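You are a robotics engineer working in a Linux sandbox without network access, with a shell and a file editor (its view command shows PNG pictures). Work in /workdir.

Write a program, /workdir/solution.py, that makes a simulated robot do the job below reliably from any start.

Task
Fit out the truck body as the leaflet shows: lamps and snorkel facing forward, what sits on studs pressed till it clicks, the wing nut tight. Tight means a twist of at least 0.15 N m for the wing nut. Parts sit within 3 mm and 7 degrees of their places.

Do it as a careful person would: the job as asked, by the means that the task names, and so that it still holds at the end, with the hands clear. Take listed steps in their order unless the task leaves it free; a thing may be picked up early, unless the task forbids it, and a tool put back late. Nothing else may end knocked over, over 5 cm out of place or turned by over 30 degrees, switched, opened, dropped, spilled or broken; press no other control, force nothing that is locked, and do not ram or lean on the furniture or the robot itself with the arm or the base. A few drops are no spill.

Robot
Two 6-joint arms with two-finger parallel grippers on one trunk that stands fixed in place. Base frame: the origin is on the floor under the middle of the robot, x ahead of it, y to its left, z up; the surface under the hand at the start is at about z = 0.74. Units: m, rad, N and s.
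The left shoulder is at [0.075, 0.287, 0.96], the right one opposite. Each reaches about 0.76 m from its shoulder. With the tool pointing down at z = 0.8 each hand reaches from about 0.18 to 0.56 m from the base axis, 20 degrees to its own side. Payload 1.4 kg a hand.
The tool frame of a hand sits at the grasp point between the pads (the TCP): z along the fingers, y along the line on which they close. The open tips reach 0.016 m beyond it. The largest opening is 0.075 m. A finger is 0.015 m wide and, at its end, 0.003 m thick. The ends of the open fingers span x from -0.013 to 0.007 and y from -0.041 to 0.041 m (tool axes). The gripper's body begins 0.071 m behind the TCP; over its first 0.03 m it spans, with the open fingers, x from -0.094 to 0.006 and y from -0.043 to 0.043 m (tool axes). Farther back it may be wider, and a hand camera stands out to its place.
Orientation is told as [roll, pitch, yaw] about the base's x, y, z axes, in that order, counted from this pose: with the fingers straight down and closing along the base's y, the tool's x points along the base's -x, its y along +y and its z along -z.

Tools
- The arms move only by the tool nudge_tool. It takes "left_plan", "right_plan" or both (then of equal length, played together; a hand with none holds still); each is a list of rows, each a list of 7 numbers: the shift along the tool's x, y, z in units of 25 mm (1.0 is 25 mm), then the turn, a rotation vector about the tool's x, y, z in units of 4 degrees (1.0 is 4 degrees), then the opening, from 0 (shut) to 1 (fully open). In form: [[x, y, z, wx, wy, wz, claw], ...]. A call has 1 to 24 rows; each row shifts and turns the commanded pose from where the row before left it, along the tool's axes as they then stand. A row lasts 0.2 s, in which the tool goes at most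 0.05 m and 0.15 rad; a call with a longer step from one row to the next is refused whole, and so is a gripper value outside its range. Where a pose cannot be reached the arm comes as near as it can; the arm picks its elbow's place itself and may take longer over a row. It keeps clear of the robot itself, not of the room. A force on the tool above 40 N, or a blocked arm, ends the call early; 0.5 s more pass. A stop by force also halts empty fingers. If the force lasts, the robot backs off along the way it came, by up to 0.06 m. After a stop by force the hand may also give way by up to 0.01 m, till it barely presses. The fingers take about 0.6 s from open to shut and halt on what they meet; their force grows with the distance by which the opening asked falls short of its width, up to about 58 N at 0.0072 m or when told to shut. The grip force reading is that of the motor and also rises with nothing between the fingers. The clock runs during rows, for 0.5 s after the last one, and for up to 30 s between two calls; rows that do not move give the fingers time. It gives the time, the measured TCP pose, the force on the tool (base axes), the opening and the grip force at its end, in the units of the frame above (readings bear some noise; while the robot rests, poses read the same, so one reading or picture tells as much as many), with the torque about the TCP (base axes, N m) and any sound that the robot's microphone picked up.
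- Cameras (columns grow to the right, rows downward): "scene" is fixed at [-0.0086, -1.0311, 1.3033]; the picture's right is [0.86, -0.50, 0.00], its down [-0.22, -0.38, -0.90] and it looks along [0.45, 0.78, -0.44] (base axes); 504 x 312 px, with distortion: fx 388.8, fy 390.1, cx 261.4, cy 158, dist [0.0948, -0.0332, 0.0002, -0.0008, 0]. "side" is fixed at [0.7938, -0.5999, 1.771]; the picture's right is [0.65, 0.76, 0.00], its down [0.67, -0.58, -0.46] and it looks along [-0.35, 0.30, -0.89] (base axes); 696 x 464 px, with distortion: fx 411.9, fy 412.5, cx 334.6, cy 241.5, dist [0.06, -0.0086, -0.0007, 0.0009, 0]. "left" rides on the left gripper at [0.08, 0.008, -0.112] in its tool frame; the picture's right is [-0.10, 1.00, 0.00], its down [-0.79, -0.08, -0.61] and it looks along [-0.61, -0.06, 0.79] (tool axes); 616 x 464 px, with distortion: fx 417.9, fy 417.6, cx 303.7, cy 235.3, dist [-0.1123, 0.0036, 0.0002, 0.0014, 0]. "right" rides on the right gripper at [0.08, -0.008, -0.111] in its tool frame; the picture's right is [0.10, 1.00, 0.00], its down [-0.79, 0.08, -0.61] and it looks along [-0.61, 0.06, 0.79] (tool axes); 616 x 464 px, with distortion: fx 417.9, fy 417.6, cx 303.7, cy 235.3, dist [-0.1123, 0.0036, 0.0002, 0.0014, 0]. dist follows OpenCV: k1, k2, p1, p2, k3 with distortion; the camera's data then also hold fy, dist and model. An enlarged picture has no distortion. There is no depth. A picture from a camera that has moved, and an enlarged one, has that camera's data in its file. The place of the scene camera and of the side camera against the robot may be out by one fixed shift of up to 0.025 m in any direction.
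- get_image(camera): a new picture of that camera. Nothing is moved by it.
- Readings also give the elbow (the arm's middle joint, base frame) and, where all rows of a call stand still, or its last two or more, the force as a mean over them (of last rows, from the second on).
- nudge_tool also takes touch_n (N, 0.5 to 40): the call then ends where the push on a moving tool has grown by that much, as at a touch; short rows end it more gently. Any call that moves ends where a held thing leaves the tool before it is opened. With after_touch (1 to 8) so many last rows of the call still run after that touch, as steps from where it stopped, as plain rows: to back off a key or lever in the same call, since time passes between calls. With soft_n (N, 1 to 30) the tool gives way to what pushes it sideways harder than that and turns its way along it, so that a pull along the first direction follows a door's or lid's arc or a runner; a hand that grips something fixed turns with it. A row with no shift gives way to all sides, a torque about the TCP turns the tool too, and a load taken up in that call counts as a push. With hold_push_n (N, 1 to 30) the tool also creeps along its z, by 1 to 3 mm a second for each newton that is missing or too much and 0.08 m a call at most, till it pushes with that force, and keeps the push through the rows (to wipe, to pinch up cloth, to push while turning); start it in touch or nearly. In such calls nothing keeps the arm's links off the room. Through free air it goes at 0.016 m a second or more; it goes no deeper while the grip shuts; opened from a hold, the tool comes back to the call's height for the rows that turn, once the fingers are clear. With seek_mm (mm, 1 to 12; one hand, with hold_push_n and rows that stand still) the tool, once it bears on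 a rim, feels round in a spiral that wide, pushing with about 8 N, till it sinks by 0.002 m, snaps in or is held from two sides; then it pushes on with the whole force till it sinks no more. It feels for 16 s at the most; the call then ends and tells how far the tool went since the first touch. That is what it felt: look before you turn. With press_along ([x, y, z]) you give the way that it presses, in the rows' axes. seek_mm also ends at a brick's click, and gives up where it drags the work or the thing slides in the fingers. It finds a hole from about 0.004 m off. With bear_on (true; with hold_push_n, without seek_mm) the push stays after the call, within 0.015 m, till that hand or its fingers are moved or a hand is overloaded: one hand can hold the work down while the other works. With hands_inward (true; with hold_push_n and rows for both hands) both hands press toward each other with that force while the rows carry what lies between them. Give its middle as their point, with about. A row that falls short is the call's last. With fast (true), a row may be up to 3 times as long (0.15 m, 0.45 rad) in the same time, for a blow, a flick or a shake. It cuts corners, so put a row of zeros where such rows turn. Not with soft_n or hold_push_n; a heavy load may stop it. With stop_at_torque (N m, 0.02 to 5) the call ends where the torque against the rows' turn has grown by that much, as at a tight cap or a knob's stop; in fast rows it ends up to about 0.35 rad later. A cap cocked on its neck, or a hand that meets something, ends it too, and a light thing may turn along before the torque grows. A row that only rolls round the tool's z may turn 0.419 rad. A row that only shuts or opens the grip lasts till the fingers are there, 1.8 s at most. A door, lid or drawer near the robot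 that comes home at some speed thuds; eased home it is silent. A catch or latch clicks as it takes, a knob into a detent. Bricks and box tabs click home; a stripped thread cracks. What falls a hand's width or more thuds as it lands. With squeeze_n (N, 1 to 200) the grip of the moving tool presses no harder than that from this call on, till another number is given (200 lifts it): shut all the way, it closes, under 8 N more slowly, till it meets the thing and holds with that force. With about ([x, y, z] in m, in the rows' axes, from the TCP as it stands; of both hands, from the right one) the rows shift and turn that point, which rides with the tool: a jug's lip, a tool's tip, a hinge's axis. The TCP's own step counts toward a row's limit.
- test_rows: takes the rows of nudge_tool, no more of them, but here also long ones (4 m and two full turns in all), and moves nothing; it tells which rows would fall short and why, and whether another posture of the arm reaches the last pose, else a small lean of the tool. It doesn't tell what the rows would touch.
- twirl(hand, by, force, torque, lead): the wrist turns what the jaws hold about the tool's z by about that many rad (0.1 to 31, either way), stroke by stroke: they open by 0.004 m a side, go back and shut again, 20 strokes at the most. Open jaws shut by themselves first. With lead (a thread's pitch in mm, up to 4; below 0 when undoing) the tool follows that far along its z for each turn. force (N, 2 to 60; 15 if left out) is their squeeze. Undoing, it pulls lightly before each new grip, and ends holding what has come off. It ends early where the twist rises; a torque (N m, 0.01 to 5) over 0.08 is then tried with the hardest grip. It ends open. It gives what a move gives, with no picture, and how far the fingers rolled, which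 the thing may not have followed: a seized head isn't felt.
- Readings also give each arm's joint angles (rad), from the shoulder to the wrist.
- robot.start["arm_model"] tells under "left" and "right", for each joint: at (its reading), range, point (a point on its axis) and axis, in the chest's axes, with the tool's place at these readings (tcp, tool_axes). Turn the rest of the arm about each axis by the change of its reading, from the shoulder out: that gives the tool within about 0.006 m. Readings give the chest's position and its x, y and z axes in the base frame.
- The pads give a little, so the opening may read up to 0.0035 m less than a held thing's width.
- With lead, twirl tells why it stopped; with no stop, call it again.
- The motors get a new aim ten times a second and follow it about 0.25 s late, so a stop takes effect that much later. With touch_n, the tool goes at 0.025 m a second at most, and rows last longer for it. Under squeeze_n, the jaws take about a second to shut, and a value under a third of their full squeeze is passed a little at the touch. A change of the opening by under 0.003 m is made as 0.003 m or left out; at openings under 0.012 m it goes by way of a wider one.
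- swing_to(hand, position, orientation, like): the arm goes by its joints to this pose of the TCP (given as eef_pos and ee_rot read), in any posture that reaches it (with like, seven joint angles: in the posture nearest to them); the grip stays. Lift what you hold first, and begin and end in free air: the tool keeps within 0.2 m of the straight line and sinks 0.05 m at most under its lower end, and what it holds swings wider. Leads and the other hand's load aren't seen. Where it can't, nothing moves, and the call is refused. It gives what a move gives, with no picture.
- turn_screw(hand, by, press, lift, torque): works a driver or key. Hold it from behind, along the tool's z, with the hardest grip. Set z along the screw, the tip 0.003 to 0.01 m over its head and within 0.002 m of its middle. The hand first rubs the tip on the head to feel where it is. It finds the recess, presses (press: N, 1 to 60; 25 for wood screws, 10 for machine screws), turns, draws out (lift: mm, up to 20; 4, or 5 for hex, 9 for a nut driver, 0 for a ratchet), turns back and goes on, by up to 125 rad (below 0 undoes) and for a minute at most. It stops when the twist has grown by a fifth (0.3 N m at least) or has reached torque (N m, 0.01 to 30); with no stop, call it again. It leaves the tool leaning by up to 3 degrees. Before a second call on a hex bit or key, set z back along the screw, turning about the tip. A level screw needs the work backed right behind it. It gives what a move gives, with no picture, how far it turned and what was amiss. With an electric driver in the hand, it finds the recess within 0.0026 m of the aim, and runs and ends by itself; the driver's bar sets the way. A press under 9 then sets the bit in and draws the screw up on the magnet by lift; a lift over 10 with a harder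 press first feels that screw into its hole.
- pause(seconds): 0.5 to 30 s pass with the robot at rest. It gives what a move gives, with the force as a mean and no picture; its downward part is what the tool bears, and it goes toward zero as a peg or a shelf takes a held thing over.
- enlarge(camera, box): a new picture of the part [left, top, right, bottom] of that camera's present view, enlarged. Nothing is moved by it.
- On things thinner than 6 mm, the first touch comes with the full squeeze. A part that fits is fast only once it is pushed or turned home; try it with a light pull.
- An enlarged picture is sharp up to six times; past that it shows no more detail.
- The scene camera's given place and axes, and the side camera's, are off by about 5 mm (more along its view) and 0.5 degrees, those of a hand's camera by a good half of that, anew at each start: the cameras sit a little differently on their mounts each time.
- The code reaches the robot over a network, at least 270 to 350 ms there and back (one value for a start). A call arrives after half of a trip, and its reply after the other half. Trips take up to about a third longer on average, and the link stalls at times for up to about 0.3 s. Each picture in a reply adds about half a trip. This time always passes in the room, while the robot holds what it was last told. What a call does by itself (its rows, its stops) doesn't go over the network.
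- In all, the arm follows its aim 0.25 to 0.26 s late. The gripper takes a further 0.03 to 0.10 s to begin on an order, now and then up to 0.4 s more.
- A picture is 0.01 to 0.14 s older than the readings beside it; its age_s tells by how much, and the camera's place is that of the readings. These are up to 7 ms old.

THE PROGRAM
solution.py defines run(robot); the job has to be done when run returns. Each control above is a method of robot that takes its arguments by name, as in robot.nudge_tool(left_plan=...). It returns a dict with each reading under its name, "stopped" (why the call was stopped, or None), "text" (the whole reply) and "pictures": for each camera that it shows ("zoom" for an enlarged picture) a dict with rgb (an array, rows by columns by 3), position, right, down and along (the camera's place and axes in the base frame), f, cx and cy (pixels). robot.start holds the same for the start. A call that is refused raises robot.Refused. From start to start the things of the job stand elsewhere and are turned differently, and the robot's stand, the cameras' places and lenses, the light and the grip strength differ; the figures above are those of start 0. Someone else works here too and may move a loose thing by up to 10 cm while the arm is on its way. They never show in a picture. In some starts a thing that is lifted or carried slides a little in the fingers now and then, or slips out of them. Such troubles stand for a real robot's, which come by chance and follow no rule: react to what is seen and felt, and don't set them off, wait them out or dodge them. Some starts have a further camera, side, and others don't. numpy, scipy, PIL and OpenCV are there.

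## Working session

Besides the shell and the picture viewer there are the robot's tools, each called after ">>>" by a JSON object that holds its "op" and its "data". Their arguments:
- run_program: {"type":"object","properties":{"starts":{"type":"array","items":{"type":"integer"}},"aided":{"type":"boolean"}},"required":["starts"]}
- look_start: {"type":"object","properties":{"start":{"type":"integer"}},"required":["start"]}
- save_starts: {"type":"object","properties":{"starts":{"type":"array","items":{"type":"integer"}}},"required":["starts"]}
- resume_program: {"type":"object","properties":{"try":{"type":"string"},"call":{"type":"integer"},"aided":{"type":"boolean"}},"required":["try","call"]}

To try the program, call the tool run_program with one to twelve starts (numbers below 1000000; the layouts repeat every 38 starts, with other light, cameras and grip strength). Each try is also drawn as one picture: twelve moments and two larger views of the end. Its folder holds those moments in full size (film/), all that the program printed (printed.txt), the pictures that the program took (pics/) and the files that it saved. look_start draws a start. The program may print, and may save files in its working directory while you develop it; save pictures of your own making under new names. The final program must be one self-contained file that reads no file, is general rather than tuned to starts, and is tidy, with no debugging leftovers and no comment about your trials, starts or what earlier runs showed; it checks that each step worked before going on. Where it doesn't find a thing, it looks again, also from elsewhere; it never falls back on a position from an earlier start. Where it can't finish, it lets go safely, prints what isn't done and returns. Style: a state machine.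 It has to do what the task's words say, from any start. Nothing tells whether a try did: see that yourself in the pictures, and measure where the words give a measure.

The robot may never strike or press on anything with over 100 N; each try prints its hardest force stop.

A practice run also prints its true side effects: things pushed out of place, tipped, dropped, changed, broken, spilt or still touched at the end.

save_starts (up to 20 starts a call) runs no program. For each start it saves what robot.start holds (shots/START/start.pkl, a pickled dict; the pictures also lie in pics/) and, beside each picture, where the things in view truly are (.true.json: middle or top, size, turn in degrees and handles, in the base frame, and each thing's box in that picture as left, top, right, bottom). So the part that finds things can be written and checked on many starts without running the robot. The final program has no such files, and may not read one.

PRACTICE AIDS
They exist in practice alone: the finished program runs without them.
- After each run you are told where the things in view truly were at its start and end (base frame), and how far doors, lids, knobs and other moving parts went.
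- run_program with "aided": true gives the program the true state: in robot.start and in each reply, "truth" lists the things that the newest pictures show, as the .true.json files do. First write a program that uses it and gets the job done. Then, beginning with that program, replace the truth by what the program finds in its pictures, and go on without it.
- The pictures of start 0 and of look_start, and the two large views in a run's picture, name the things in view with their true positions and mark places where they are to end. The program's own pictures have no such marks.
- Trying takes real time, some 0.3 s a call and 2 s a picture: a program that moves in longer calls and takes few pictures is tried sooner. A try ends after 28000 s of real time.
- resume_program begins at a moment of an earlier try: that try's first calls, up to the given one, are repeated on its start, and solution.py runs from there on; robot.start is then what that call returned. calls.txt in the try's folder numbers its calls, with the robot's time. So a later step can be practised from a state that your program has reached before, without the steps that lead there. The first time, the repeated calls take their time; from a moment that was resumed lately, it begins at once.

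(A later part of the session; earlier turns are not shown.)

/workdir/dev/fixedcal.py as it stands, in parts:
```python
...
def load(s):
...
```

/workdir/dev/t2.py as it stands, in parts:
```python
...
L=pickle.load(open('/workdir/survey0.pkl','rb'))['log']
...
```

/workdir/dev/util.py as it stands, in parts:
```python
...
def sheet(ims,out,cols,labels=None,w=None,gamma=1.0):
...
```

```bash
cd /workdir && cat src/a_geometry.py src/b_shapes.py
```

```text
"""Fits out a model truck body as its leaflet shows, with two arms that are guided by their hand cameras."""
import itertools

import cv2
import numpy as np
from scipy.spatial import ConvexHull
from scipy.spatial.transform import Rotation

MM = 1e-3
DEG = np.pi / 180
TABLE_Z = 0.74
X, Y, Z = np.eye(3)
inv = np.linalg.inv
norm = np.linalg.norm


# ---------------------------------------------------------------- poses

def rot_x(a):
    c, s = np.cos(a), np.sin(a)
    return np.array([[1, 0, 0], [0, c, -s], [0, s, c]])


def rot_y(a):
    c, s = np.cos(a), np.sin(a)
    return np.array([[c, 0, s], [0, 1, 0], [-s, 0, c]])


def rot_z(a):
    c, s = np.cos(a), np.sin(a)
    return np.array([[c, -s, 0], [s, c, 0], [0, 0, 1]])


def rot_of(vector):
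    return cv2.Rodrigues(np.array(vector, float))[0]


def vector_of(rotation):
    return Rotation.from_matrix(rotation).as_rotvec()


def pose(rotation=np.eye(3), position=(0, 0, 0)):
    matrix = np.eye(4)
    matrix[:3, :3], matrix[:3, 3] = rotation, position
    return matrix


def shift(offset):
    return pose(position=offset)


def pose_of(step):
    """The pose of a six-vector: a shift and a rotation vector."""
    return pose(rot_of(step[3:]), step[:3])


def step_of(matrix):
    return np.r_[matrix[:3, 3], vector_of(matrix[:3, :3])]


def carry(matrix, points):
    return np.asarray(points) @ matrix[:3, :3].T + matrix[:3, 3]


def unit(vector):
    return vector / (norm(vector, axis=-1, keepdims=True) + 1e-12)


def skew(v):
    return np.array([[0, -v[2], v[1]], [v[2], 0, -v[0]], [-v[1], v[0], 0]])


def adjoint(matrix):
    """Takes a small step in the axes of a pose to the same step in the axes of its parent."""
    rotation = matrix[:3, :3]
    return np.block([[rotation, skew(matrix[:3, 3]) @ rotation], [np.zeros((3, 3)), rotation]])


def gap(a, b):
    """Distance and angle between two poses."""
    step = step_of(inv(a) @ b)
    return norm(step[:3]), norm(step[3:])


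# ---------------------------------------------------------------- convex solids (corner points in mm)

def box(xs, ys, zs):
    return np.array(list(itertools.product(xs, ys, zs)), float)


def rounded(corners, radius):
    """A body with eight corners whose edges are rounded off."""
    outward = np.sign(corners - corners.mean(0))
    arcs = unit(box((0, 1), (0, 1), (0, 1))[1:])
    return (corners[:, None] + radius * outward[:, None] * (arcs - 1)).reshape(-1, 3)


def prism(outline, axis, ends):
    return np.array([np.insert(np.array(point, float), axis, end) for point in outline for end in ends])


def lathe(profile, axis=2, at=(0, 0, 0), sides=24):
    """A body of revolution from (radius, height) pairs."""
    angles = (np.arange(sides) + 0.5) * 2 * np.pi / sides
    grow = 2 / (1 + np.cos(np.pi / sides))
    rings = [prism(grow * radius * np.c_[np.cos(angles), np.sin(angles)], axis, (height,)) for radius, height in profile]
    return np.vstack(rings) + at


def disc(radius, ends, axis=2, at=(0, 0, 0), sides=24):
    return lathe([(radius, end) for end in ends], axis, at, sides)


def rod(start, end, radius):
    start, end = np.array(start, float), np.array(end, float)
    along = unit(end - start)
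    across = unit(np.cross(along, (0.8, 0.59, 0.1)))
    return disc(radius, (0, norm(end - start)), sides=10) @ np.array([across, np.cross(along, across), along]) + start


def hoop(half, top, foot, bend, radius, axis, at):
    """The rods of an upright hoop that spans the given axis."""
    side = [(half, foot)] + [(half - bend + bend * np.cos(a), top - bend + bend * np.sin(a))
                             for a in np.linspace(0, np.pi / 2, 4)]
    path = [np.eye(3)[axis] * u + Z * v + at for u, v in side + [(-u, v) for u, v in side[::-1]]]
    return [rod(a, b, radius) for a, b in zip(path, path[1:])]


class Hull:
    """A convex solid: its planes and its edges."""

    def __init__(self, corners):
        self.corners = corners * MM
        hull = ConvexHull(self.corners)
        self.planes = np.unique(hull.equations.round(7), axis=0)
        self.middle = (self.corners.min(0) + self.corners.max(0)) / 2
        self.radius = norm(self.corners - self.middle, axis=1).max()
        normals = hull.equations[:, :3]
        edges = [(*np.delete(hull.simplices[face], k), face, other)
                 for face, others in enumerate(hull.neighbors) for k, other in enumerate(others)
                 if other > face and normals[face] @ normals[other] < 0.9999]
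        edges = np.array(edges)
        self.ends, self.sides = edges[:, :2], normals[edges[:, 2:]]


class Shape:
    """A thing's look: convex pieces, each (corners, paint, edges). Edges is 'all', 'outline' or 'none'."""

    def __init__(self, pieces):
        self.hulls = [Hull(piece[0]) for piece in pieces]
        self.paints = [piece[1] for piece in pieces]
        self.middles = np.array([hull.middle for hull in self.hulls])
        self.radii = np.array([hull.radius for hull in self.hulls])
        self.corners = np.vstack([hull.corners for hull in self.hulls])
        self.middle = (self.corners.min(0) + self.corners.max(0)) / 2
        self.radius = norm(self.corners - self.middle, axis=1).max()
        first = np.cumsum([0] + [len(hull.corners) for hull in self.hulls])
        shown = [k for k, piece in enumerate(pieces) if piece[2] != 'none'] or [0]
        self.ends = np.vstack([self.hulls[k].ends + first[k] for k in shown])
        self.sides = np.vstack([self.hulls[k].sides for k in shown])
        self.piece = np.concatenate([np.full(len(self.hulls[k].ends), k) for k in shown])
        creased = np.array([piece[2] == 'all' for piece in pieces])[self.piece]
        self.crease = creased & ((self.sides[:, 0] * self.sides[:, 1]).sum(1) < 0.75)

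    def cast(self, eye, rays):
        """For unit rays from one point: distance, piece and face normal of the first hit."""
        depth, piece, normal = np.full(len(rays), np.inf), np.full(len(rays), -1), np.zeros((len(rays), 3))
        offsets = self.middles - eye
        along = offsets @ rays.T
        near = ((offsets ** 2).sum(1)[:, None] - along ** 2 < self.radii[:, None] ** 2) & (along > -self.radii[:, None])
        for k in np.flatnonzero(near.any(1)):
            which, planes = np.flatnonzero(near[k]), self.hulls[k].planes
            slope = rays[which] @ planes[:, :3].T + 1e-12
            reach = -(planes[:, :3] @ eye + planes[:, 3]) / slope
            entries = np.where(slope < 0, reach, -np.inf)
            face = entries.argmax(1)
            entry = entries[np.arange(len(which)), face]
            hit = (entry > 0) & (entry < np.where(slope > 0, reach, np.inf).min(1)) & (entry < depth[which])
            depth[which[hit]], piece[which[hit]], normal[which[hit]] = entry[hit], k, planes[face[hit], :3]
        return depth, piece, normal


# ---------------------------------------------------------------- the things (mm; x forward, z up, origin under the middle)

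SIDES = (1, -1)


def stud(x, y, z, square=False):
    half, shank, top, tip = 2.5, 4.5, 6.5, 1.3
    if square:
        corners = np.vstack([box((-half, half), (-half, half), (0, shank)), box((-tip, tip), (-tip, tip), (top,))])
    else:
        corners = lathe([(half, 0), (half, shank), (tip, top)], sides=12)
    return corners + (x, y, z), 'steel', 'outline'


def pane(corners, thickness, paint='glass'):
    return np.vstack([corners, np.array(corners) - thickness]), paint, 'outline'


def truck_cab():
    back, front, half, belt = -82.0, 80.0, 93.0, 86.0
    roof_back, roof_front, roof_half, roof = -76.0, 42.0, 80.0, 146.0
    cab = np.vstack([box((back, front), (-half, half), (belt - 5,)), box((roof_back, roof_front), (-roof_half, roof_half), (roof,))])
    pieces = [(rounded(cab, 5.0), 'tan', 'outline')]
    for low, high, inward in (((75.0, 80.4, 92.0), (47.5, 71.9, 139.0), X), ((-81.0, 65.5, 108.8), (-77.5, 58.9, 139.0), -X)):
        pieces.append(pane([np.multiply(corner, (1, side, 1)) for corner in (low, high) for side in SIDES], inward))
    low_y, low_z, high_y, high_z = 91.5, 93.0, 82.5, 139.0
    for (a, b), (c, d) in (((-70.0, -21.0), (-67.0, -21.0)), ((-13.0, 64.0), (-13.0, 37.0))):
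        for side in SIDES:
            pieces.append(pane(np.vstack([box((a, b), (side * low_y,), (low_z,)), box((c, d), (side * high_y,), (high_z,))]), side * Y))
    for x, y in ((24.5, 48.0), (-59.5, 58.0)):
        pieces += [stud(x, side * y, roof) for side in SIDES]
    return pieces


def truck_front():
    half, nose, hood, bumper = 95.0, 208.0, 86.0, 34.0
    pieces = [(rounded(box((-82, nose), (-half, half), (58, hood)), 6.0), 'tan', 'outline'),
              (rounded(box((192, nose), (-half, half), (14.0, 80)), 5), 'tan', 'outline'),
              (box((-94, 82), (-half, half), (4, 70)), 'tan', 'none'),
              (box((-215, 195), (-62, 62), (0, 58)), 'black', 'none'),
              (rounded(box((200, 243.0), (-90.0, 90.0), (20.0, bumper)), 2.5), 'bumper', 'outline'),
              (box((nose - 1, 209.0), (-50.0, 50.0), (54.0, 79.0)), 'grille', 'outline'),
              stud(97.0, -78.5, hood, True)]
    stud_x = 227.0
    for side in SIDES:
        pieces += [(disc(10.5, (nose - 1, 210.5), 0, (0, side * 68.0, 66.0)), 'steel', 'outline'),
                   stud(stud_x, side * 62.0, bumper), stud(stud_x, side * 14.0, bumper)]
        pieces += [(box((x - 7.0, x + 7.0), (side * 94, side * 97.0), (69.0, 72.0)), 'black', 'outline') for x in (-65.0, -3.0)]
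        for x in (140.0, -151.0):
            arch = [(x + way * u, side * 94.5, v) for way in SIDES for u, v in ((57.0, 10), (41.0, 51.0), (33.0, 57.0))]
            pieces += [(rod(arch[a], arch[b], 2.2), 'black', 'outline') for a, b in ((0, 1), (2, 5), (3, 4))]
            pieces += [(prism([(x + way * 58, 10), (x + way * 40, 58), (x + way * 68, 58), (x + way * 68, 10)], 1,
                              (side * 90, side * half)), 'tan', 'none') for way in SIDES]
    return pieces


def truck_bed():
    half, tail, front, floor, top, wall = 95.0, -231.0, -83.0, 62.0, 86.0, 4.0
    pieces = [(box((tail + 2, front), (2 - half, half - 2), (floor - 4, floor)), 'slate', 'none'),
              (rounded(box((tail, tail + wall), (-half, half), (14.0, top)), 1.0), 'tan', 'outline'),
              (box((front - 2.0, front + 2), (-half + 2, half - 2), (58, top - 2)), 'tan', 'none'),
              (rounded(box((-243.0, -225), (-90.0, 90.0), (18.0, 32.0)), 3.0), 'bumper', 'outline')]
    for side in SIDES:
        pieces += [(rounded(box((tail, front), (side * (half - wall), side * half), (58, top)), 1.0), 'tan', 'outline'),
                   (box((-232.0, tail + 1), (side * 76.5, side * 90.5), (58.0, 79.0)), 'red', 'outline'),
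                   stud(-112.5, -50.0 + side * 14.0, floor)]
    post = (-156.0, 38.0, 0)
    pieces += [(disc(2.6, (floor, 92), at=post, sides=12), 'iron', 'outline'), (disc(2.8, (92, 104.0), at=post, sides=12), 'steel', 'outline')]
    x, y, deep, wide, rim, pitch, thick = -194.0, -51.0, 8.7, 17.7, 76.0, 11.0, 2.5
    far = pitch + deep + thick
    pieces += [(box((x + a, x + b), (y - wide - thick, y + wide + thick), (floor, rim)), 'black', 'all')
               for a, b in ((-far, thick - far), (deep - pitch, pitch - deep), (far - thick, far))]
    pieces += [(box((x - far, x + far), (y + side * wide, y + side * (wide + thick)), (floor, rim)), 'black', 'all') for side in SIDES]
    return pieces + [(disc(10.2, (floor, 76.0), at=(-155.5, -51.0, 0)), 'black', 'all')]


def truck():
    return truck_cab() + truck_front() + truck_bed()


def rack():
    back, front, half, deck = -68.5, 68.5, 80.0, 8.0
    pieces = [(box((back, front), (-half, half), (0, deck)), 'black', 'outline')]
    for side in SIDES:
        pieces += [(corners, 'black', 'outline') for corners in hoop(52.0, 29.0, deck, 7.0, 3.0, 0, (-12.0, side * 77.0, 0))]
        pieces += [stud(57.0, side * y, deck, True) for y in (19.0, 57.0)]
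        pieces += [stud(-12.0 + way * 30.0, side * 44.0, deck) for way in SIDES] + [stud(-12.0 + side * 16.0, 0, deck)]
    return pieces


def lamp():
    middle = (0, 0, 19.0)
    return [(box((-7.0, 7.0), (-6.0, 6.0), (0, 9.5)), 'black', 'outline'),
            (lathe([(5.0, -7.0), (8.5, -3.5), (10.0, 1.0), (10.0, 6.5)], 0, middle), 'black', 'outline'),
            (disc(9.0, (6, 7.0), 0, middle), 'yellow', 'outline')]


def board():
    top = 7.0
    return [(box((-50.0, 50.0), (-14.0, 14.0), (0, top)), 'orange', 'all')] + \
           [(disc(2.9, (top - 0.5, top + 0.05), at=(side * 30.0, 0, 0), sides=12), 'hole', 'outline') for side in SIDES]


def case():
    return [(rounded(box((-28.5, 28.5), (-17.0, 17.0), (0, 28.0)), 1.5), 'green', 'outline')] + \
           [(box((way * 14.0 - 2.5, way * 14.0 + 2.5), (side * 16, side * 17.7), (16.0, 23.0)), 'steel', 'outline')
            for way in SIDES for side in SIDES]


def snorkel():
    head = prism([(-7.0, 56.0), (8.0, 56.0), (8.0, 71.0), (-2.0, 71.0), (-7.0, 65.0)], 1, (-7.0, 7.0))
    return [(box((-10.0, 10.0), (-9.0, 9.0), (0, 10.0)), 'black', 'outline'), (disc(5.5, (9, 58), sides=16), 'black', 'outline'),
            (head, 'black', 'outline'), (box((7, 8.8), (-5.0, 5.0), (58.5, 69.0)), 'grille', 'none')]


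def winch():
    plate, inner = 7.0, 12.0
    return [(box((-11.0, 11.0), (-23.0, 23.0), (0, plate)), 'grey', 'all'), (disc(8.0, (-inner, inner), 1, (0, 0, 17.0)), 'steel', 'outline')] + \
           [(rounded(box((-10.0, 10.0), (side * inner, side * 22.0), (plate - 1, 27.0)), 2.0), 'red', 'outline') for side in SIDES]


def bull_bar():
    half, rung = 62.0, 42.0
    return [(corners, 'steel', 'outline') for corners in hoop(half, 72.0, 9, 16.0, 4.0, 1, (0, 0, 0))] + \
           [(rod((0, -half, rung), (0, half, rung), 2.5), 'steel', 'outline')] + \
           [(box((-11.0, 11.0), (side * half - 7.0, side * half + 7.0), (0, 10.0)), 'steel', 'all') for side in SIDES]


def can(paint):
    body = np.vstack([box((-8.0, 8.0), (-17.0, 17.0), (0, 37.0)), box((-6.5, 6.5), (-14.0, 14.0), (41.0,))])
    return [(body, paint, 'outline'), (disc(3.7, (42.5, 45.5), sides=16), 'black', 'outline'),
            (box((-1, 1), (-13, 13), (40, 45)), paint, 'none')]


def cooler():
    seam = 22.0
    return [(rounded(box((-14.5, 14.5), (-22.0, 22.0), (0, seam + 1)), 1.5), 'teal', 'outline'),
            (rounded(box((-15.0, 15.0), (-22.5, 22.5), (seam, 28.0)), 1.5), 'white', 'outline')]


def extinguisher():
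    radius = 7.0
    return [(lathe([(radius, 0), (radius, 33.0), (5.5, 37.5), (2.5, 40.0)]), 'red', 'outline'),
            (disc(radius + 0.1, (15.0, 26.0)), 'white', 'outline'), (disc(2, (39, 44), sides=8), 'steel', 'none'),
            (disc(4.0, (43.5, 47.0), sides=16), 'black', 'outline')]


def tyre():
    top = 33.0
    return [(lathe([(42.0, 0), (46.3, 6.0), (46.3, 27.0), (42.0, top)], sides=36), 'black', 'outline'),
            (disc(23.0, (top - 1, top + 0.6), sides=36), 'white', 'outline'),
            (disc(3.2, (top, top + 0.7), sides=16), 'hub', 'none')]


def wing_nut():
    wing = [(5, 3.0), (14.0, 9.0), (16.5, 13.0), (16.5, 20.0), (14.0, 22.0), (10.0, 21.0), (5, 11.0)]
    return [(disc(7.0, (0, 11.0)), 'brass', 'outline')] + \
           [(prism([(side * u, v) for u, v in wing], 0, (-1.5, 1.5)), 'brass', 'outline') for side in SIDES]
```

```bash
cd /workdir && cat src/c_vision.py dev/k0.py dev/lib.py dev/util.py dev/fixedcal.py layouts.py
```

```text
# ---------------------------------------------------------------- seeing

# paint: its colour when the table is mid grey, and how widely its lightness and its hue vary
PAINTS = {
    'table': ((140, 140, 140), 0.30, 0.030), 'tan': ((195, 165, 104), 0.40, 0.045), 'black': ((24, 24, 24), 0.42, 0.050),
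    'glass': ((34, 40, 42), 0.50, 0.060), 'slate': ((58, 58, 60), 0.40, 0.035), 'bumper': ((76, 76, 78), 0.35, 0.035),
    'grey': ((85, 85, 85), 0.40, 0.035), 'steel': ((160, 160, 158), 0.60, 0.080), 'iron': ((60, 60, 60), 0.70, 0.060),
    'grille': ((45, 45, 45), 0.80, 0.060), 'white': ((205, 203, 195), 0.25, 0.035), 'hub': ((90, 90, 88), 0.90, 0.040),
    'yellow': ((220, 195, 70), 0.25, 0.100), 'orange': ((205, 100, 40), 0.40, 0.090), 'hole': ((60, 35, 18), 0.60, 0.200),
    'green': ((78, 92, 48), 0.45, 0.060), 'red': ((160, 36, 26), 0.50, 0.130), 'blue': ((24, 55, 135), 0.50, 0.110),
    'teal': ((36, 100, 92), 0.50, 0.110), 'brass': ((150, 112, 34), 0.55, 0.100), 'wood': ((135, 105, 62), 0.45, 0.060),
    'finger': ((42, 42, 41), 0.50, 0.040),
}
PAINT_INDEX = {name: k for k, name in enumerate(PAINTS)}


def tone(rgb):
    """Log lightness and two hue coordinates."""
    total = rgb[..., 0] + rgb[..., 1] + rgb[..., 2] + 45
    return np.stack([np.log(total), (rgb[..., 0] - rgb[..., 1]) / total, (rgb[..., 1] - rgb[..., 2]) / total], -1)


PAINT_TONES = tone(np.array([paint[0] for paint in PAINTS.values()], np.float32))
PAINT_SPREADS = np.array([(light, hue, hue) for _, light, hue in PAINTS.values()], np.float32)


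def likeness(tones, paint):
    """How well tones go with a paint, 0 to 1."""
    miss = (tones - PAINT_TONES[paint]) / PAINT_SPREADS[paint]
    return (1 + (miss[..., 0] ** 2 + miss[..., 1] ** 2 + miss[..., 2] ** 2) / 6) ** -3


def camera_pose(picture):
    u, _, v = np.linalg.svd(np.c_[picture['right'], picture['down'], picture['along']])
    return pose(u @ v, picture['position'])


class View:
    """A picture without distortion or colour cast."""

    def __init__(self, picture, gain=None):
        self.focus = np.array([picture['f'], picture.get('fy', picture['f'])], float)
        self.centre = np.array([picture['cx'], picture['cy']], float) - 0.5
        rgb = np.asarray(picture['rgb'], np.float32)
        self.size = np.array(rgb.shape[1::-1])
        if 'dist' in picture:
            matrix = np.array([[self.focus[0], 0, self.centre[0]], [0, self.focus[1], self.centre[1]], [0, 0, 1]])
            maps = cv2.initUndistortRectifyMap(matrix, np.array(picture['dist'], float), None, matrix, tuple(self.size), cv2.CV_32FC1)
            rgb = cv2.remap(rgb, *maps, cv2.INTER_CUBIC, borderMode=cv2.BORDER_REPLICATE).clip(0, 255)
        self.gain = self.balance(rgb) if gain is None else gain
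        self.rgb = rgb * self.gain.astype(np.float32)
        self.soft = cv2.GaussianBlur(self.rgb, (0, 0), 0.7)

    @staticmethod
    def balance(rgb):
        pixels = rgb[::4, ::4].reshape(-1, 3)
        tones = tone(pixels)
        grey = (np.abs(tones[:, 1:]).max(1) < 0.05) & (pixels[:, 1] > 85) & (pixels[:, 1] < 215)
        return 140 / np.median(pixels[grey], axis=0) if grey.mean() > 0.03 else np.ones(3)

    def pixels(self, points):
        return points[..., :2] / np.maximum(points[..., 2:], 1e-3) * self.focus + self.centre

    def rays(self, pixels):
        flat = (pixels - self.centre) / self.focus
        return unit(np.concatenate([flat, np.ones_like(flat[..., :1])], -1))

    def holds(self, pixels, border=3):
        return ((pixels >= border) & (pixels <= self.size - 1 - border)).all(-1)

    def colours(self, pixels):
        grid = pixels.reshape(len(pixels), -1, 2).astype(np.float32)
        return cv2.remap(self.soft, grid, None, cv2.INTER_LINEAR, borderMode=cv2.BORDER_REPLICATE).reshape(*pixels.shape[:-1], 3)


def cast(scene, rays):
    """First hits of camera rays in a list of (shape, pose in the camera): distance, which shape, piece, paint, normal."""
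    count = len(rays)
    depth, which, piece = np.full(count, np.inf), np.full(count, -1), np.full(count, -1)
    paint, normal = np.zeros(count, int), np.zeros((count, 3))
    for k, (shape, place) in enumerate(scene):
        middle = carry(place, shape.middle)
        along = rays @ middle
        near = np.flatnonzero((middle @ middle - along ** 2 < shape.radius ** 2) & (along > -shape.radius))
        if len(near):
            far, part, face = shape.cast(-place[:3, 3] @ place[:3, :3], rays[near] @ place[:3, :3])
            hit = far < depth[near]
            near = near[hit]
            depth[near], which[near], piece[near], normal[near] = far[hit], k, part[hit], face[hit] @ place[:3, :3].T
            paint[near] = np.array([PAINT_INDEX[name] for name in shape.paints])[part[hit]]
    return depth, which, piece, paint, normal


class Outline:
    """Points along the edges of one shape of a scene that the camera should see, with the paints to both sides."""

    def __init__(self, view, scene, index, most=400):
        shape, place = scene[index]
        eye = -place[:3, 3] @ place[:3, :3]
        ends = shape.corners[shape.ends]
        facing = (shape.sides * (eye - ends[:, :1])).sum(2) > 0
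        edges = np.flatnonzero((facing[:, 0] != facing[:, 1]) | (facing.all(1) & shape.crease))
        seen = carry(place, ends[edges])
        lengths = norm(seen[:, 1] - seen[:, 0], axis=1) * view.focus[0] / np.maximum(seen[..., 2].mean(1), 0.05)
        total = np.r_[0, np.cumsum(lengths)]
        spots = np.arange(1, total[-1], max(2.0, total[-1] / 20000))
        row = np.searchsorted(total, spots) - 1
        share = (spots - total[row]) / lengths[row]
        points = seen[row, 0] + share[:, None] * (seen[row, 1] - seen[row, 0])
        keep = np.flatnonzero((points[:, 2] > 0.02) & view.holds(view.pixels(points), 5))
        self.spacing = 2.0 * max(1, len(keep) // (2 * most))
        keep = keep[::int(self.spacing / 2)]
        row, share, points = row[keep], share[keep], points[keep]
        edge, pixels = edges[row], view.pixels(points)
        along = view.pixels(points + 1e-4 * unit(seen[row, 1] - seen[row, 0])) - pixels
        normals = unit(np.c_[along[:, 1], -along[:, 0]])
        outward = view.pixels(points + 1e-4 * shape.sides[edge].sum(1) @ place[:3, :3].T) - pixels
        normals *= np.where((normals * outward).sum(1) < 0, -1, 1)[:, None]
        rays = view.rays(np.vstack([pixels - 0.3 * normals, pixels + 1.5 * normals]))
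        depth, which, piece, paint, face = (np.reshape(value, (2, len(keep)) + value.shape[1:]) for value in cast(scene, rays))
        distance = norm(points, axis=1)
        own = (which[0] == index) & (piece[0] == shape.piece[edge]) & (depth[0] > distance - 0.012)
        flush = (paint[0] == paint[1]) & ((face[0] * face[1]).sum(1) > 0.9) & (np.abs(depth[1] - distance) < 0.003)
        hidden = (depth[1] < distance - 0.004) & ((which[1] != index) | (paint[1] != paint[0]) & (depth[1] < distance - 0.012))
        keep = np.flatnonzero(own & ~flush & ~hidden)
        self.edge, self.share, self.pixels, self.normals = edge[keep], share[keep], pixels[keep], normals[keep]
        self.points = carry(inv(place), points[keep])
        self.inner, self.outer = paint[0, keep], paint[1, keep]
        self.piece, self.open = shape.piece[self.edge], which[1, keep] < 0
        spread = np.hypot(PAINT_SPREADS[self.inner], PAINT_SPREADS[self.outer])
        self.contrast = np.clip(norm((PAINT_TONES[self.inner] - PAINT_TONES[self.outer]) / spread, axis=1) / 1.5, 0.25, 1)

    def __len__(self):
        return len(self.edge)

    def slopes(self, view, place):
        """Pixels along the normals, and their change with a small step of the shape in its own axes."""
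        points = carry(place, self.points)
        scaled = self.normals * view.focus / points[:, 2:]
        push = np.c_[scaled, -(scaled * points[:, :2]).sum(1) / points[:, 2]] @ place[:3, :3]
        moved = ((view.pixels(points) - self.pixels) * self.normals).sum(1)
        return moved, np.c_[push, np.cross(self.points, push)]

    def evidence(self, near, inside, outside, which=slice(None)):
        """How much the colours right at a spot and a little to both sides speak for each point's edge."""
        inner, outer = self.inner[which, None], self.outer[which, None]
        jump = norm(near[1] - near[0], axis=-1) / (12 + 0.035 * (near[0] + near[1]).sum(-1))
        inside, outside = tone(inside), tone(outside)
        right = (likeness(inside, inner) + 0.02) * (likeness(outside, outer) + 0.12)
        wrong = (likeness(outside, inner) + 0.02) * (likeness(inside, outer) + 0.12)
        return jump ** 2 / (jump ** 2 + 0.12) * np.sqrt(right) * np.minimum(1, 2 * right / (right + wrong)), jump

    def candidates(self, view, reach, count=3):
        """The likeliest edges along each normal: their offsets in pixels and their weights."""
        steps = np.arange(-reach - 3, reach + 4)
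        spots = self.pixels[:, None] + steps[:, None] * self.normals[:, None]
        along = np.c_[-self.normals[:, 1], self.normals[:, 0]][:, None]
        colours = (view.colours(spots) + view.colours(spots + along) + view.colours(spots - along)) / 3
        width = len(steps)
        score, _ = self.evidence((colours[:, 2:-4], colours[:, 4:-2]), colours[:, 1:-5], colours[:, 5:-1])
        rise = norm(colours[:, 2:] - colours[:, :-2], axis=-1)
        before, at, after = (rise[:, k:width - 6 + k] for k in (1, 2, 3))
        score = score * (at >= before) * (at > after) * view.holds(spots[:, 3:-3])
        best = np.argsort(-score, axis=1)[:, :count]
        exact = steps[3:-3] + 0.5 * (after - before) / np.maximum(2 * at - before - after, 1e-3)
        return np.take_along_axis(exact.clip(-reach - 1, reach + 1), best, 1), np.take_along_axis(score, best, 1)
import numpy as np, cv2
from scipy.spatial.transform import Rotation as Rot
def rx(a): c,s=np.cos(a),np.sin(a); return np.array([[1,0,0],[0,c,-s],[0,s,c]])
def ry(a): c,s=np.cos(a),np.sin(a); return np.array([[c,0,s],[0,1,0],[-s,0,c]])
def rz(a): c,s=np.cos(a),np.sin(a); return np.array([[c,-s,0],[s,c,0],[0,0,1]])
def pose(R=np.eye(3),p=(0,0,0)):
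    T=np.eye(4);T[:3,:3]=R;T[:3,3]=p;return T
inv=np.linalg.inv
DOWN=np.diag([-1.,1,-1])
def read_pose(r,h):
    a=r[h+'_ee_rot']; return pose(rz(a[2])@ry(a[1])@rx(a[0])@DOWN,r[h+'_eef_pos'])
def rpy(R): return Rot.from_matrix(R@DOWN).as_euler('xyz')
def canon(r,h):
    q=np.delete(np.array(r[h+'_joint angles']),2)
    if h=='left': q[0]*=-1;q[4]=np.pi-q[4];q[5]*=-1
    return q
L1,L2,BEND,L3,TOOL=0.264,0.25224,0.2402,0.074,np.array([0.0442,0,0.166])
def fk(q,h):
    b=np.array([0.06,0.3 if h=='left' else -0.3,0.96]);Z=rz(q[0]);d=lambda a:Z@np.array([np.sin(a),0,np.cos(a)])
    p=q[1]+q[2]+q[3]
    W=b+Z[:,0]*0.02+L1*d(q[1])+L2*d(q[1]+q[2]-BEND)+L3*d(p)
    R=Z@ry(p)@rx(q[4]-np.pi/2)@rz(q[5]);return pose(R,W+R@TOOL)
LO=np.array([-2.5,-1.53,0.3,-1.535,0.035,-2.059]);HI=np.array([2.5,2.05,3.05,1.535,3.106,2.059])
def ik(T,h,m=0.05):
    b=np.array([0.06,0.3 if h=='left' else -0.3,0.96]);R=T[:3,:3];W=T[:3,3]-R@TOOL-b
    q1=np.arctan2(W[1],W[0]);M=rz(-q1)@R;z=M[:,2]
    q5=np.arccos(np.clip(z[1],-1,1));p=np.arctan2(z[0],z[2])%(2*np.pi)
    N=(ry(p)@rx(q5-np.pi/2)).T@M;q6=np.arctan2(N[1,0],N[0,0])
    u=np.hypot(W[0],W[1])-0.02-L3*np.sin(p);v=W[2]-L3*np.cos(p)
    c=(u*u+v*v-L1*L1-L2*L2)/(2*L1*L2)
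    if abs(c)>1:return None
    e=np.arccos(c);q2=np.arctan2(u,v)-np.arctan2(L2*np.sin(e),L1+L2*np.cos(e));q3=e+BEND
    q=np.array([q1,q2,q3,p-q2-q3,q5,q6])
    return q if (q>LO+m).all() and (q<HI-m).all() else None
def campose(p):
    R=np.c_[p['right'],p['down'],p['along']];u,_,v=np.linalg.svd(R);return pose(u@v,p['position'])
def K(p): return np.array([[p['f'],0,p['cx']],[0,p.get('fy',p['f']),p['cy']],[0,0,1.]])
def proj(p,X,T=None):
    T=campose(p) if T is None else T;Y=(np.atleast_2d(X)-T[:3,3])@T[:3,:3]
    return cv2.projectPoints(Y.reshape(-1,1,3).astype(float),np.zeros(3),np.zeros(3),K(p),np.array(p.get('dist',np.zeros(5)),float))[0].reshape(-1,2)
import glob,sys,pickle,types,time
sys.path.insert(0,'/workdir/dev')
def source(upto='z'):
    return ''.join(open(f).read() for f in sorted(glob.glob('/workdir/src/*.py')) if f.split('/')[-1][0]<=upto)
for _f in sorted(glob.glob('/workdir/src/*.py')): exec(compile(open(_f).read(),_f,'exec'))
from util import *
np.set_printoptions(precision=2,suppress=True,linewidth=200)
def overlay(view,scene,idx=None,s=1,gamma=.7):
    im=(255*(view.rgb.clip(0,255)/255)**gamma).astype(np.uint8)
    if s!=1: im=cv2.resize(im,None,fx=s,fy=s,interpolation=cv2.INTER_CUBIC)
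    for k in (range(len(scene)) if idx is None else idx):
        o=Outline(view,scene,k,most=500)
        for u in (o.pixels+.5)*s-.5: im[int(round(u[1])),int(round(u[0]))]=(0,255,0) if k%2==0 else (255,0,255)
    return im
import numpy as np,cv2
def sheet(ims,out,cols,labels=None,w=None,gamma=1.0):
    if w: ims=[cv2.resize(i,(w,int(i.shape[0]*w/i.shape[1])),interpolation=cv2.INTER_AREA if i.shape[1]>w else cv2.INTER_CUBIC) for i in ims]
    W=max(i.shape[1] for i in ims);H=max(i.shape[0] for i in ims);M=np.zeros((H*((len(ims)+cols-1)//cols),W*cols,3),np.uint8)
    for k,i in enumerate(ims):
        if gamma!=1: i=(255*(i/255.)**gamma).astype(np.uint8)
        y,x=k//cols*H,k%cols*W;M[y:y+i.shape[0],x:x+i.shape[1]]=i
        cv2.putText(M,str(labels[k] if labels else k),(x+3,y+14),0,0.45,(255,0,255),1,cv2.LINE_AA)
    cv2.imwrite(out,M[...,::-1])
import sys,pickle;sys.path.insert(0,'/workdir/dev')
from k0 import *
from util import *
from scipy.optimize import least_squares
def load(s):
    D=pickle.load(open(f'/workdir/fixed{s}.pkl','rb'));L=D['log']
    for c in('scene','side'):
        full=[l for l in L if l['name']=='full' and l['cam']==c][0];p=full['pic'];C=campose(p)
        import json
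        th=[t for t in json.load(open(f'/workdir/shots/{s}/pics/000_{c}.true.json'))['things'] if 'box' in t and max(t['size'])<0.11]
        X=np.array([t['centre'] for t in th]);U=np.array([[(t['box'][0]+t['box'][2])/2,(t['box'][1]+t['box'][3])/2] for t in th])
        G=lambda x:pose(Rot.from_rotvec(x[3:]).as_matrix()@C[:3,:3],C[:3,3]+x[:3])
        r=least_squares(lambda x:np.r_[(proj(p,X,G(x))-U).ravel()/0.5,x[:3]/0.015,x[3:]/0.006],np.zeros(6),loss='cauchy')
        for l in L:
            if l['cam']==c:
                q=l.get('zoom',l.get('pic'));l['C']=G(r.x)@inv(C)@campose(q);l['p']=q
        D[c]=(r.x,np.median(abs(r.fun)))
    return D
if __name__=='__main__':
    ims=[];lab=[]
    for s in(1,21,13):
        D=load(s);print(s,np.round(D['scene'][0],4),D['scene'][1],np.round(D['side'][0],4),D['side'][1])
        for i,l in enumerate(D['log']):
            if l['name'] not in('full','truck_all','truck_front','truck_bed','truck_cab'):
                t=[t for t in D['truth'] if np.allclose(t['centre'],l['X'])][0]
                u=proj(l['p'],l['X'],l['C'])[0];w=int(max(t['size'])*0.62*l['p']['f']/np.linalg.norm(l['X']-l['C'][:3,3]))+6
                ims.append((l['name'],f'{s}:{i}',cv2.resize(cv2.getRectSubPix(l['p']['rgb'],(2*w,2*w),tuple(u)),(250,250),interpolation=cv2.INTER_CUBIC)))
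    sel=[]
    for n in['spot lamp','snorkel','winch','bull bar','roof rack','fuel can','model extinguisher','recovery board']:
        c=[i for i in ims if i[0]==n]
        sel+=(c[::4] if n=='spot lamp' else c[::2] if n=='recovery board' else c)[:6]
    sheet([i[2] for i in sel],'/workdir/tmp/a.png',8,[i[1] for i in sel],gamma=0.6)
import json,glob,numpy as np,pickle,cv2
def truth(i):
    th={}
    for f in sorted(glob.glob(f'/workdir/shots/{i}/pics/*.true.json')):
        for t in json.load(open(f))['things']:
            k=(t['name'],tuple(t['centre']))
            if k not in th: th[k]=t
    return list(th.values())
if __name__=='__main__':
    S=200;W,H=270,180
    M=np.full((H*7,W*6,3),255,np.uint8)
    col={'truck body':(100,180,210),'fuel can':(0,0,200),'water can':(200,0,0),'model extinguisher':(200,0,200),'spare tyre':(0,0,0),'roof rack':(60,60,60),'spot lamp':(0,190,190),'recovery board':(0,120,255),'cargo case':(0,130,0),'snorkel':(0,0,0),'winch':(0,0,255),'bull bar':(150,150,150)}
    for i in range(38):
        ox,oy=i%6*W,i//6*H
        P=lambda p:(int(ox+W/2-p[1]*S),int(oy+H-5-p[0]*S))
        cv2.rectangle(M,(ox,oy),(ox+W,oy+H),(0,0,0),1)
        cv2.putText(M,str(i),(ox+3,oy+15),0,0.5,(0,0,0),1)
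        for y in(.3,-.3): cv2.circle(M,P((.06,y)),4,(0,0,0),-1)
        for t in truth(i):
            c=np.array(t['centre'][:2]);a=np.radians(t['yaw']);s=t['size']
            sx,sy=(s[0],s[1]) if t['tilt']<45 else (s[2],s[1])
            u=np.array([np.cos(a),np.sin(a)]);v=np.array([-u[1],u[0]])
            pts=np.array([P(c+u*sx/2*p+v*sy/2*q) for p,q in((1,1),(1,-1),(-1,-1),(-1,1))])
            cv2.polylines(M,[pts],True,col[t['name']],1,cv2.LINE_AA)
            if t['name'] in('truck body','roof rack'): cv2.line(M,P(c),P(c+u*sx/2),col[t['name']],1)
    cv2.imwrite('tmp/a.png',M)
    import collections
    d=collections.defaultdict(list)
    for i in range(38):
        for t in truth(i): d[t['name']].append(t['centre']+[t['yaw'],t['tilt']]+t['size'])
    for k,v in d.items():
        v=np.array(v);print(k,len(v),v.min(0),v.max(0),sorted(set(v[:,4])))
```

View /workdir/start0/pics/000_side.png

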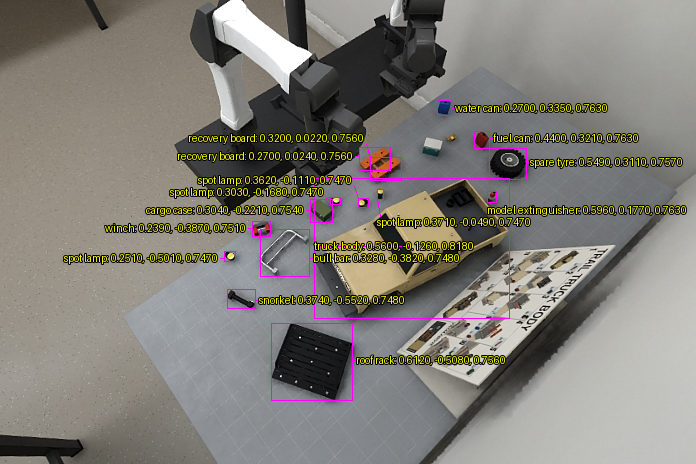

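```bash
cd /workdir && cat dev/survey.py dev/survey2.py dev/t2.py && cat > /tmp/v.py <<'E'
import sys;sys.path.insert(0,'/workdir/dev')
from lib import *
D=pickle.load(open('survey0.pkl','rb'));L=D['log']
print([ (i,l['name'],l['hand'][0]) for i,l in enumerate(L)])
for t in D['truth']: print(t)
sheet([l['pic']['rgb'] for l in L[0:30:3]+L[30:82:9]],'tmp/a.png',4,w=460,gamma=.8)
E
python /tmp/v.py
```

```text
import pickle,json
def run(robot):
    s=robot.start; log=[]
    mount={h:inv(read_pose(s,h))@campose(s['pictures'][h]) for h in('left','right')}
    things=[(t['name'],np.array(t['centre']),max(t['size'])) for t in s['truth'] if t['name']!='truck body']
    tr=[t for t in s['truth'] if t['name']=='truck body'][0];TT=pose(rz(np.radians(tr['yaw'])),[*tr['centre'][:2],0.74])
    park={'left':[0.2,0.45,1.0],'right':[0.2,-0.45,1.0]}
    for h in park: robot.swing_to(hand=h,position=park[h],orientation=[0,0,0.7 if h=='left' else -0.7])
    def views(X,dist,zmin):
        out=[]
        for h in('left','right'):
            for az in np.radians(np.arange(0,360,20)):
                for el in np.radians([0,15,30,45,60]):
                    v=np.array([np.sin(el)*np.cos(az),np.sin(el)*np.sin(az),-np.cos(el)])
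                    for roll in np.radians(np.arange(0,360,30)):
                        R=rz(az)@ry(np.pi-el)@rz(roll)@rx(-0.27)
                        T=pose(R,X-v*dist)@inv(mount[h])
                        q=ik(T,h,0.1)
                        P=(T@np.array([[0,0,0.016,1],[-.094,.043,-.071,1],[-.094,-.043,-.071,1],[.11,0,-.11,1],[0,0,-.166,1]]).T).T
                        if q is None or P[:,2].min()<zmin or P[:,0].min()<0.2 or P[:,0].max()>0.68 or (T[1,3]*(1 if h=='left' else -1))<-0.12: continue
                        out.append((h,T,v,q))
        return out
    last=[None]
    def shoot(name,X,dist,zmin,n,size):
        V=views(X,dist,zmin);chosen=[]
        for k in range(n):
            if not V: break
            i=int(np.argmax([min([np.linalg.norm(v[2]-c[2]) for c in chosen]) if chosen else -v[2][2] for v in V]));chosen.append(V[i])
        for h,T,v,q in sorted(chosen,key=lambda c:c[0]):
            try:
                if last[0] and last[0]!=h: robot.swing_to(hand=last[0],position=park[last[0]],orientation=[0,0,0.7 if last[0]=='left' else -0.7])
                last[0]=h
                U=T.copy();U[2,3]+=0.07
                if ik(U,h) is not None: robot.swing_to(hand=h,position=list(U[:3,3]),orientation=list(rpy(U[:3,:3])))
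                robot.swing_to(hand=h,position=list(T[:3,3]),orientation=list(rpy(T[:3,:3])))
            except robot.Refused as e: continue
            r=robot.pause(seconds=1.5);p=robot.get_image(camera=h)['pictures'][h];z=None
            if size:
                u=proj(p,X)[0];w=np.clip((size+0.06)/dist*418/2,50,300)
                try: z=robot.enlarge(camera=h,box=[max(0,u[0]-w),max(0,u[1]-w*.75),min(616,u[0]+w),min(464,u[1]+w*.75)])['pictures']['zoom']
                except robot.Refused: pass
            log.append(dict(name=name,hand=h,read={k:v for k,v in r.items() if k!='pictures'},pic=p,zoom=z))
            if ik(U,h) is not None:
                try: robot.swing_to(hand=h,position=list(U[:3,3]),orientation=list(rpy(U[:3,:3])))
                except robot.Refused: pass
    for n,X in dict(front=[.22,0,.04],hood=[.1,-.05,.1],roof=[0,0,.15],bed=[-.15,0,.05],bed2=[-.15,-.04,.05]).items():
        shoot('truck_'+n,(TT@[*X,1])[:3],0.33,0.93,6,0.12 if n in('front','bed2') else 0)
    things+=[('cooler',np.array(EXTRA[0]),0.05),('nut',np.array(EXTRA[1]),0.03)]
    for n,X,sz in things: shoot(n,X,0.3,0.9,4,sz)
    pickle.dump(dict(log=log,truth=s['truth']),open('survey.pkl','wb'))
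import pickle,json
def run(robot):
    s=robot.start; log=[]
    park={'left':[0.12,0.62,1.1],'right':[0.12,-0.62,1.1]}
    for h in park:
        try: robot.swing_to(hand=h,position=[0.2,0.3 if h=='left' else -0.3,1.3],orientation=[0,-1.3,0])
        except robot.Refused as e: print(e)
    things=[(t['name'],np.array(t['centre']),max(t['size'])) for t in s['truth'] if t['name']!='truck body']
    tr=[t for t in s['truth'] if t['name']=='truck body'][0];TT=pose(rz(np.radians(tr['yaw'])),[*tr['centre'][:2],0.74])
    things+=[('truck_'+n,(TT@[*X,1])[:3],sz) for n,X,sz in[('all',[0,0,.07],.5),('front',[.2,0,.05],.2),('cab',[0,0,.12],.22),('bed',[-.16,0,.06],.2)]]
    for c in('scene','side'):
        g=robot.get_image(camera=c);p=g['pictures'][c];H,W=p['rgb'].shape[:2]
        log.append(dict(name='full',cam=c,pic=p,truth=g.get('truth')))
        for n,X,sz in things:
            u=proj(p,X)[0];d=np.linalg.norm(X-p['position']);w=max(W/12,(sz+0.05)/d*p['f']/2*1.2)
            try: z=robot.enlarge(camera=c,box=[max(0,u[0]-w),max(0,u[1]-w*H/W),min(W,u[0]+w),min(H,u[1]+w*H/W)])['pictures']['zoom']
            except robot.Refused: continue
            log.append(dict(name=n,cam=c,zoom=z,X=X))
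    pickle.dump(dict(log=log,truth=s['truth']),open('survey.pkl','wb'))
from lib import *
import fixedcal
# pixel convention between full and zoom
L=pickle.load(open('/workdir/survey0.pkl','rb'))['log']
for i in (42,46,50,70):
    a,b=View(L[i]['pic']),View(L[i]['zoom']);g=np.stack(np.meshgrid(np.arange(b.size[0]),np.arange(b.size[1])),-1)
    w=a.colours(a.pixels(b.rays(g)))
    M=np.eye(2,3,dtype=np.float32);cv2.findTransformECC(cv2.GaussianBlur(b.rgb[...,1],(0,0),2),w[...,1].copy(),M,cv2.MOTION_AFFINE)
    print(b.focus/a.focus,(M@np.r_[b.size/2,1]-b.size/2)*a.focus/b.focus,M[0,0]-1,M[1,1]-1,a.gain,b.gain)
t=time.time();T=Shape(truck());print(time.time()-t,len(T.hulls))
ims=[]
for s in(1,21,13):
    D=fixedcal.load(s);tr=D['truth'][0];TT=pose(rot_z(tr['yaw']*DEG),[*tr['centre'][:2],.74])
    l=D['log'][36];t=time.time();ims.append(overlay(View(l['p']),[(T,inv(l['C'])@TT)]));print(time.time()-t)
sheet(ims,'/workdir/tmp/a.png',3)
[(0, 'truck_front', 'r'), (1, 'truck_front', 'r'), (2, 'truck_front', 'r'), (3, 'truck_front', 'r'), (4, 'truck_front', 'r'), (5, 'truck_front', 'r'), (6, 'truck_hood', 'l'), (7, 'truck_hood', 'l'), (8, 'truck_hood', 'r'), (9, 'truck_hood', 'r'), (10, 'truck_hood', 'r'), (11, 'truck_hood', 'r'), (12, 'truck_roof', 'l'), (13, 'truck_roof', 'l'), (14, 'truck_roof', 'l'), (15, 'truck_roof', 'r'), (16, 'truck_roof', 'r'), (17, 'truck_roof', 'r'), (18, 'truck_bed', 'l'), (19, 'truck_bed', 'l'), (20, 'truck_bed', 'l'), (21, 'truck_bed', 'l'), (22, 'truck_bed', 'r'), (23, 'truck_bed', 'r'), (24, 'truck_bed2', 'l'), (25, 'truck_bed2', 'l'), (26, 'truck_bed2', 'l'), (27, 'truck_bed2', 'l'), (28, 'truck_bed2', 'l'), (29, 'truck_bed2', 'r'), (30, 'fuel can', 'l'), (31, 'fuel can', 'l'), (32, 'fuel can', 'l'), (33, 'fuel can', 'l'), (34, 'water can', 'l'),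 (35, 'water can', 'l'), (36, 'water can', 'l'), (37, 'water can', 'l'), (38, 'model extinguisher', 'l'), (39, 'model extinguisher', 'l'), (40, 'model extinguisher', 'l'), (41, 'model extinguisher', 'l'), (42, 'spare tyre', 'l'), (43, 'spare tyre', 'l'), (44, 'spare tyre', 'l'), (45, 'spare tyre', 'l'), (46, 'roof rack', 'r'), (47, 'roof rack', 'r'), (48, 'roof rack', 'r'), (49, 'roof rack', 'r'), (50, 'recovery board', 'l'), (51, 'recovery board', 'l'), (52, 'recovery board', 'l'), (53, 'recovery board', 'l'), (54, 'recovery board', 'l'), (55, 'recovery board', 'l'), (56, 'recovery board', 'l'), (57, 'recovery board', 'l'), (58, 'cargo case', 'r'), (59, 'cargo case', 'r'), (60, 'cargo case', 'r'), (61, 'cargo case', 'r'), (62, 'snorkel', 'r'), (63, 'snorkel', 'r'), (64, 'snorkel', 'r'), (65, 'snorkel', 'r'), (66, 'winch', 'r'), (67, 'winch', 'r'), (68, 'winch', 'r'), (69, 'winch', 'r'), (70, 'bull bar', 'r'), (71, 'bull bar', 'r'), (72, 'bull bar', 'r'), (73, 'bull bar', 'r'), (74, 'cooler', 'l'), (75, 'cooler', 'l'), (76, 'cooler', 'l'), (77, 'cooler', 'l'), (78, 'nut', 'l'), (79, 'nut', 'l'), (80, 'nut', 'l'), (81, 'nut', 'l')]
{'name': 'truck body', 'centre': [0.56, -0.126, 0.818], 'size': [0.486, 0.19, 0.156], 'yaw': -104.0, 'tilt': 0, 'foot_top_z': [0.74, 0.896]}
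{'name': 'fuel can', 'centre': [0.44, 0.321, 0.763], 'size': [0.016, 0.034, 0.046], 'yaw': -100.0, 'tilt': 0, 'foot_top_z': [0.74, 0.786]}
{'name': 'water can', 'centre': [0.27, 0.335, 0.763], 'size': [0.016, 0.034, 0.046], 'yaw': -54.0, 'tilt': 0, 'foot_top_z': [0.74, 0.786]}
{'name': 'model extinguisher', 'centre': [0.596, 0.177, 0.763], 'size': [0.014, 0.014, 0.047], 'yaw': -40.0, 'tilt': 0, 'foot_top_z': [0.74, 0.787]}
{'name': 'spare tyre', 'centre': [0.549, 0.311, 0.757], 'size': [0.094, 0.094, 0.034], 'yaw': -94.0, 'tilt': 0, 'foot_top_z': [0.74, 0.774]}
{'name': 'roof rack', 'centre': [0.612, -0.508, 0.756], 'size': [0.137, 0.16, 0.032], 'yaw': -59.0, 'tilt': 0, 'foot_top_z': [0.74, 0.772]}
{'name': 'spot lamp', 'centre': [0.303, -0.168, 0.747], 'size': [0.014, 0.02, 0.029], 'yaw': -122.0, 'tilt': 90, 'foot_top_z': [0.74, 0.754]}
{'name': 'spot lamp', 'centre': [0.371, -0.049, 0.747], 'size': [0.014, 0.02, 0.029], 'yaw': -43.0, 'tilt': 90, 'foot_top_z': [0.74, 0.754]}
{'name': 'spot lamp', 'centre': [0.251, -0.501, 0.747], 'size': [0.014, 0.02, 0.029], 'yaw': -157.0, 'tilt': 90, 'foot_top_z': [0.74, 0.754]}
{'name': 'spot lamp', 'centre': [0.362, -0.111, 0.747], 'size': [0.014, 0.02, 0.029], 'yaw': 95.0, 'tilt': 90, 'foot_top_z': [0.74, 0.754]}
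{'name': 'recovery board', 'centre': [0.27, 0.024, 0.756], 'size': [0.1, 0.028, 0.008], 'yaw': -92.0, 'tilt': 0, 'foot_top_z': [0.752, 0.76]}
{'name': 'recovery board', 'centre': [0.32, 0.022, 0.756], 'size': [0.1, 0.028, 0.008], 'yaw': -92.0, 'tilt': 0, 'foot_top_z': [0.752, 0.76]}
{'name': 'cargo case', 'centre': [0.304, -0.221, 0.754], 'size': [0.057, 0.035, 0.028], 'yaw': 5.0, 'tilt': 0, 'foot_top_z': [0.74, 0.768]}
{'name': 'snorkel', 'centre': [0.374, -0.552, 0.748], 'size': [0.02, 0.018, 0.071], 'yaw': 111.0, 'tilt': 93, 'foot_top_z': [0.737, 0.759]}
{'name': 'winch', 'centre': [0.239, -0.387, 0.751], 'size': [0.022, 0.046, 0.027], 'yaw': -24.0, 'tilt': 93, 'foot_top_z': [0.739, 0.762]}
{'name': 'bull bar', 'centre': [0.328, -0.382, 0.748], 'size': [0.022, 0.138, 0.076], 'yaw': -170.0, 'tilt': 96, 'foot_top_z': [0.733, 0.763]}
```

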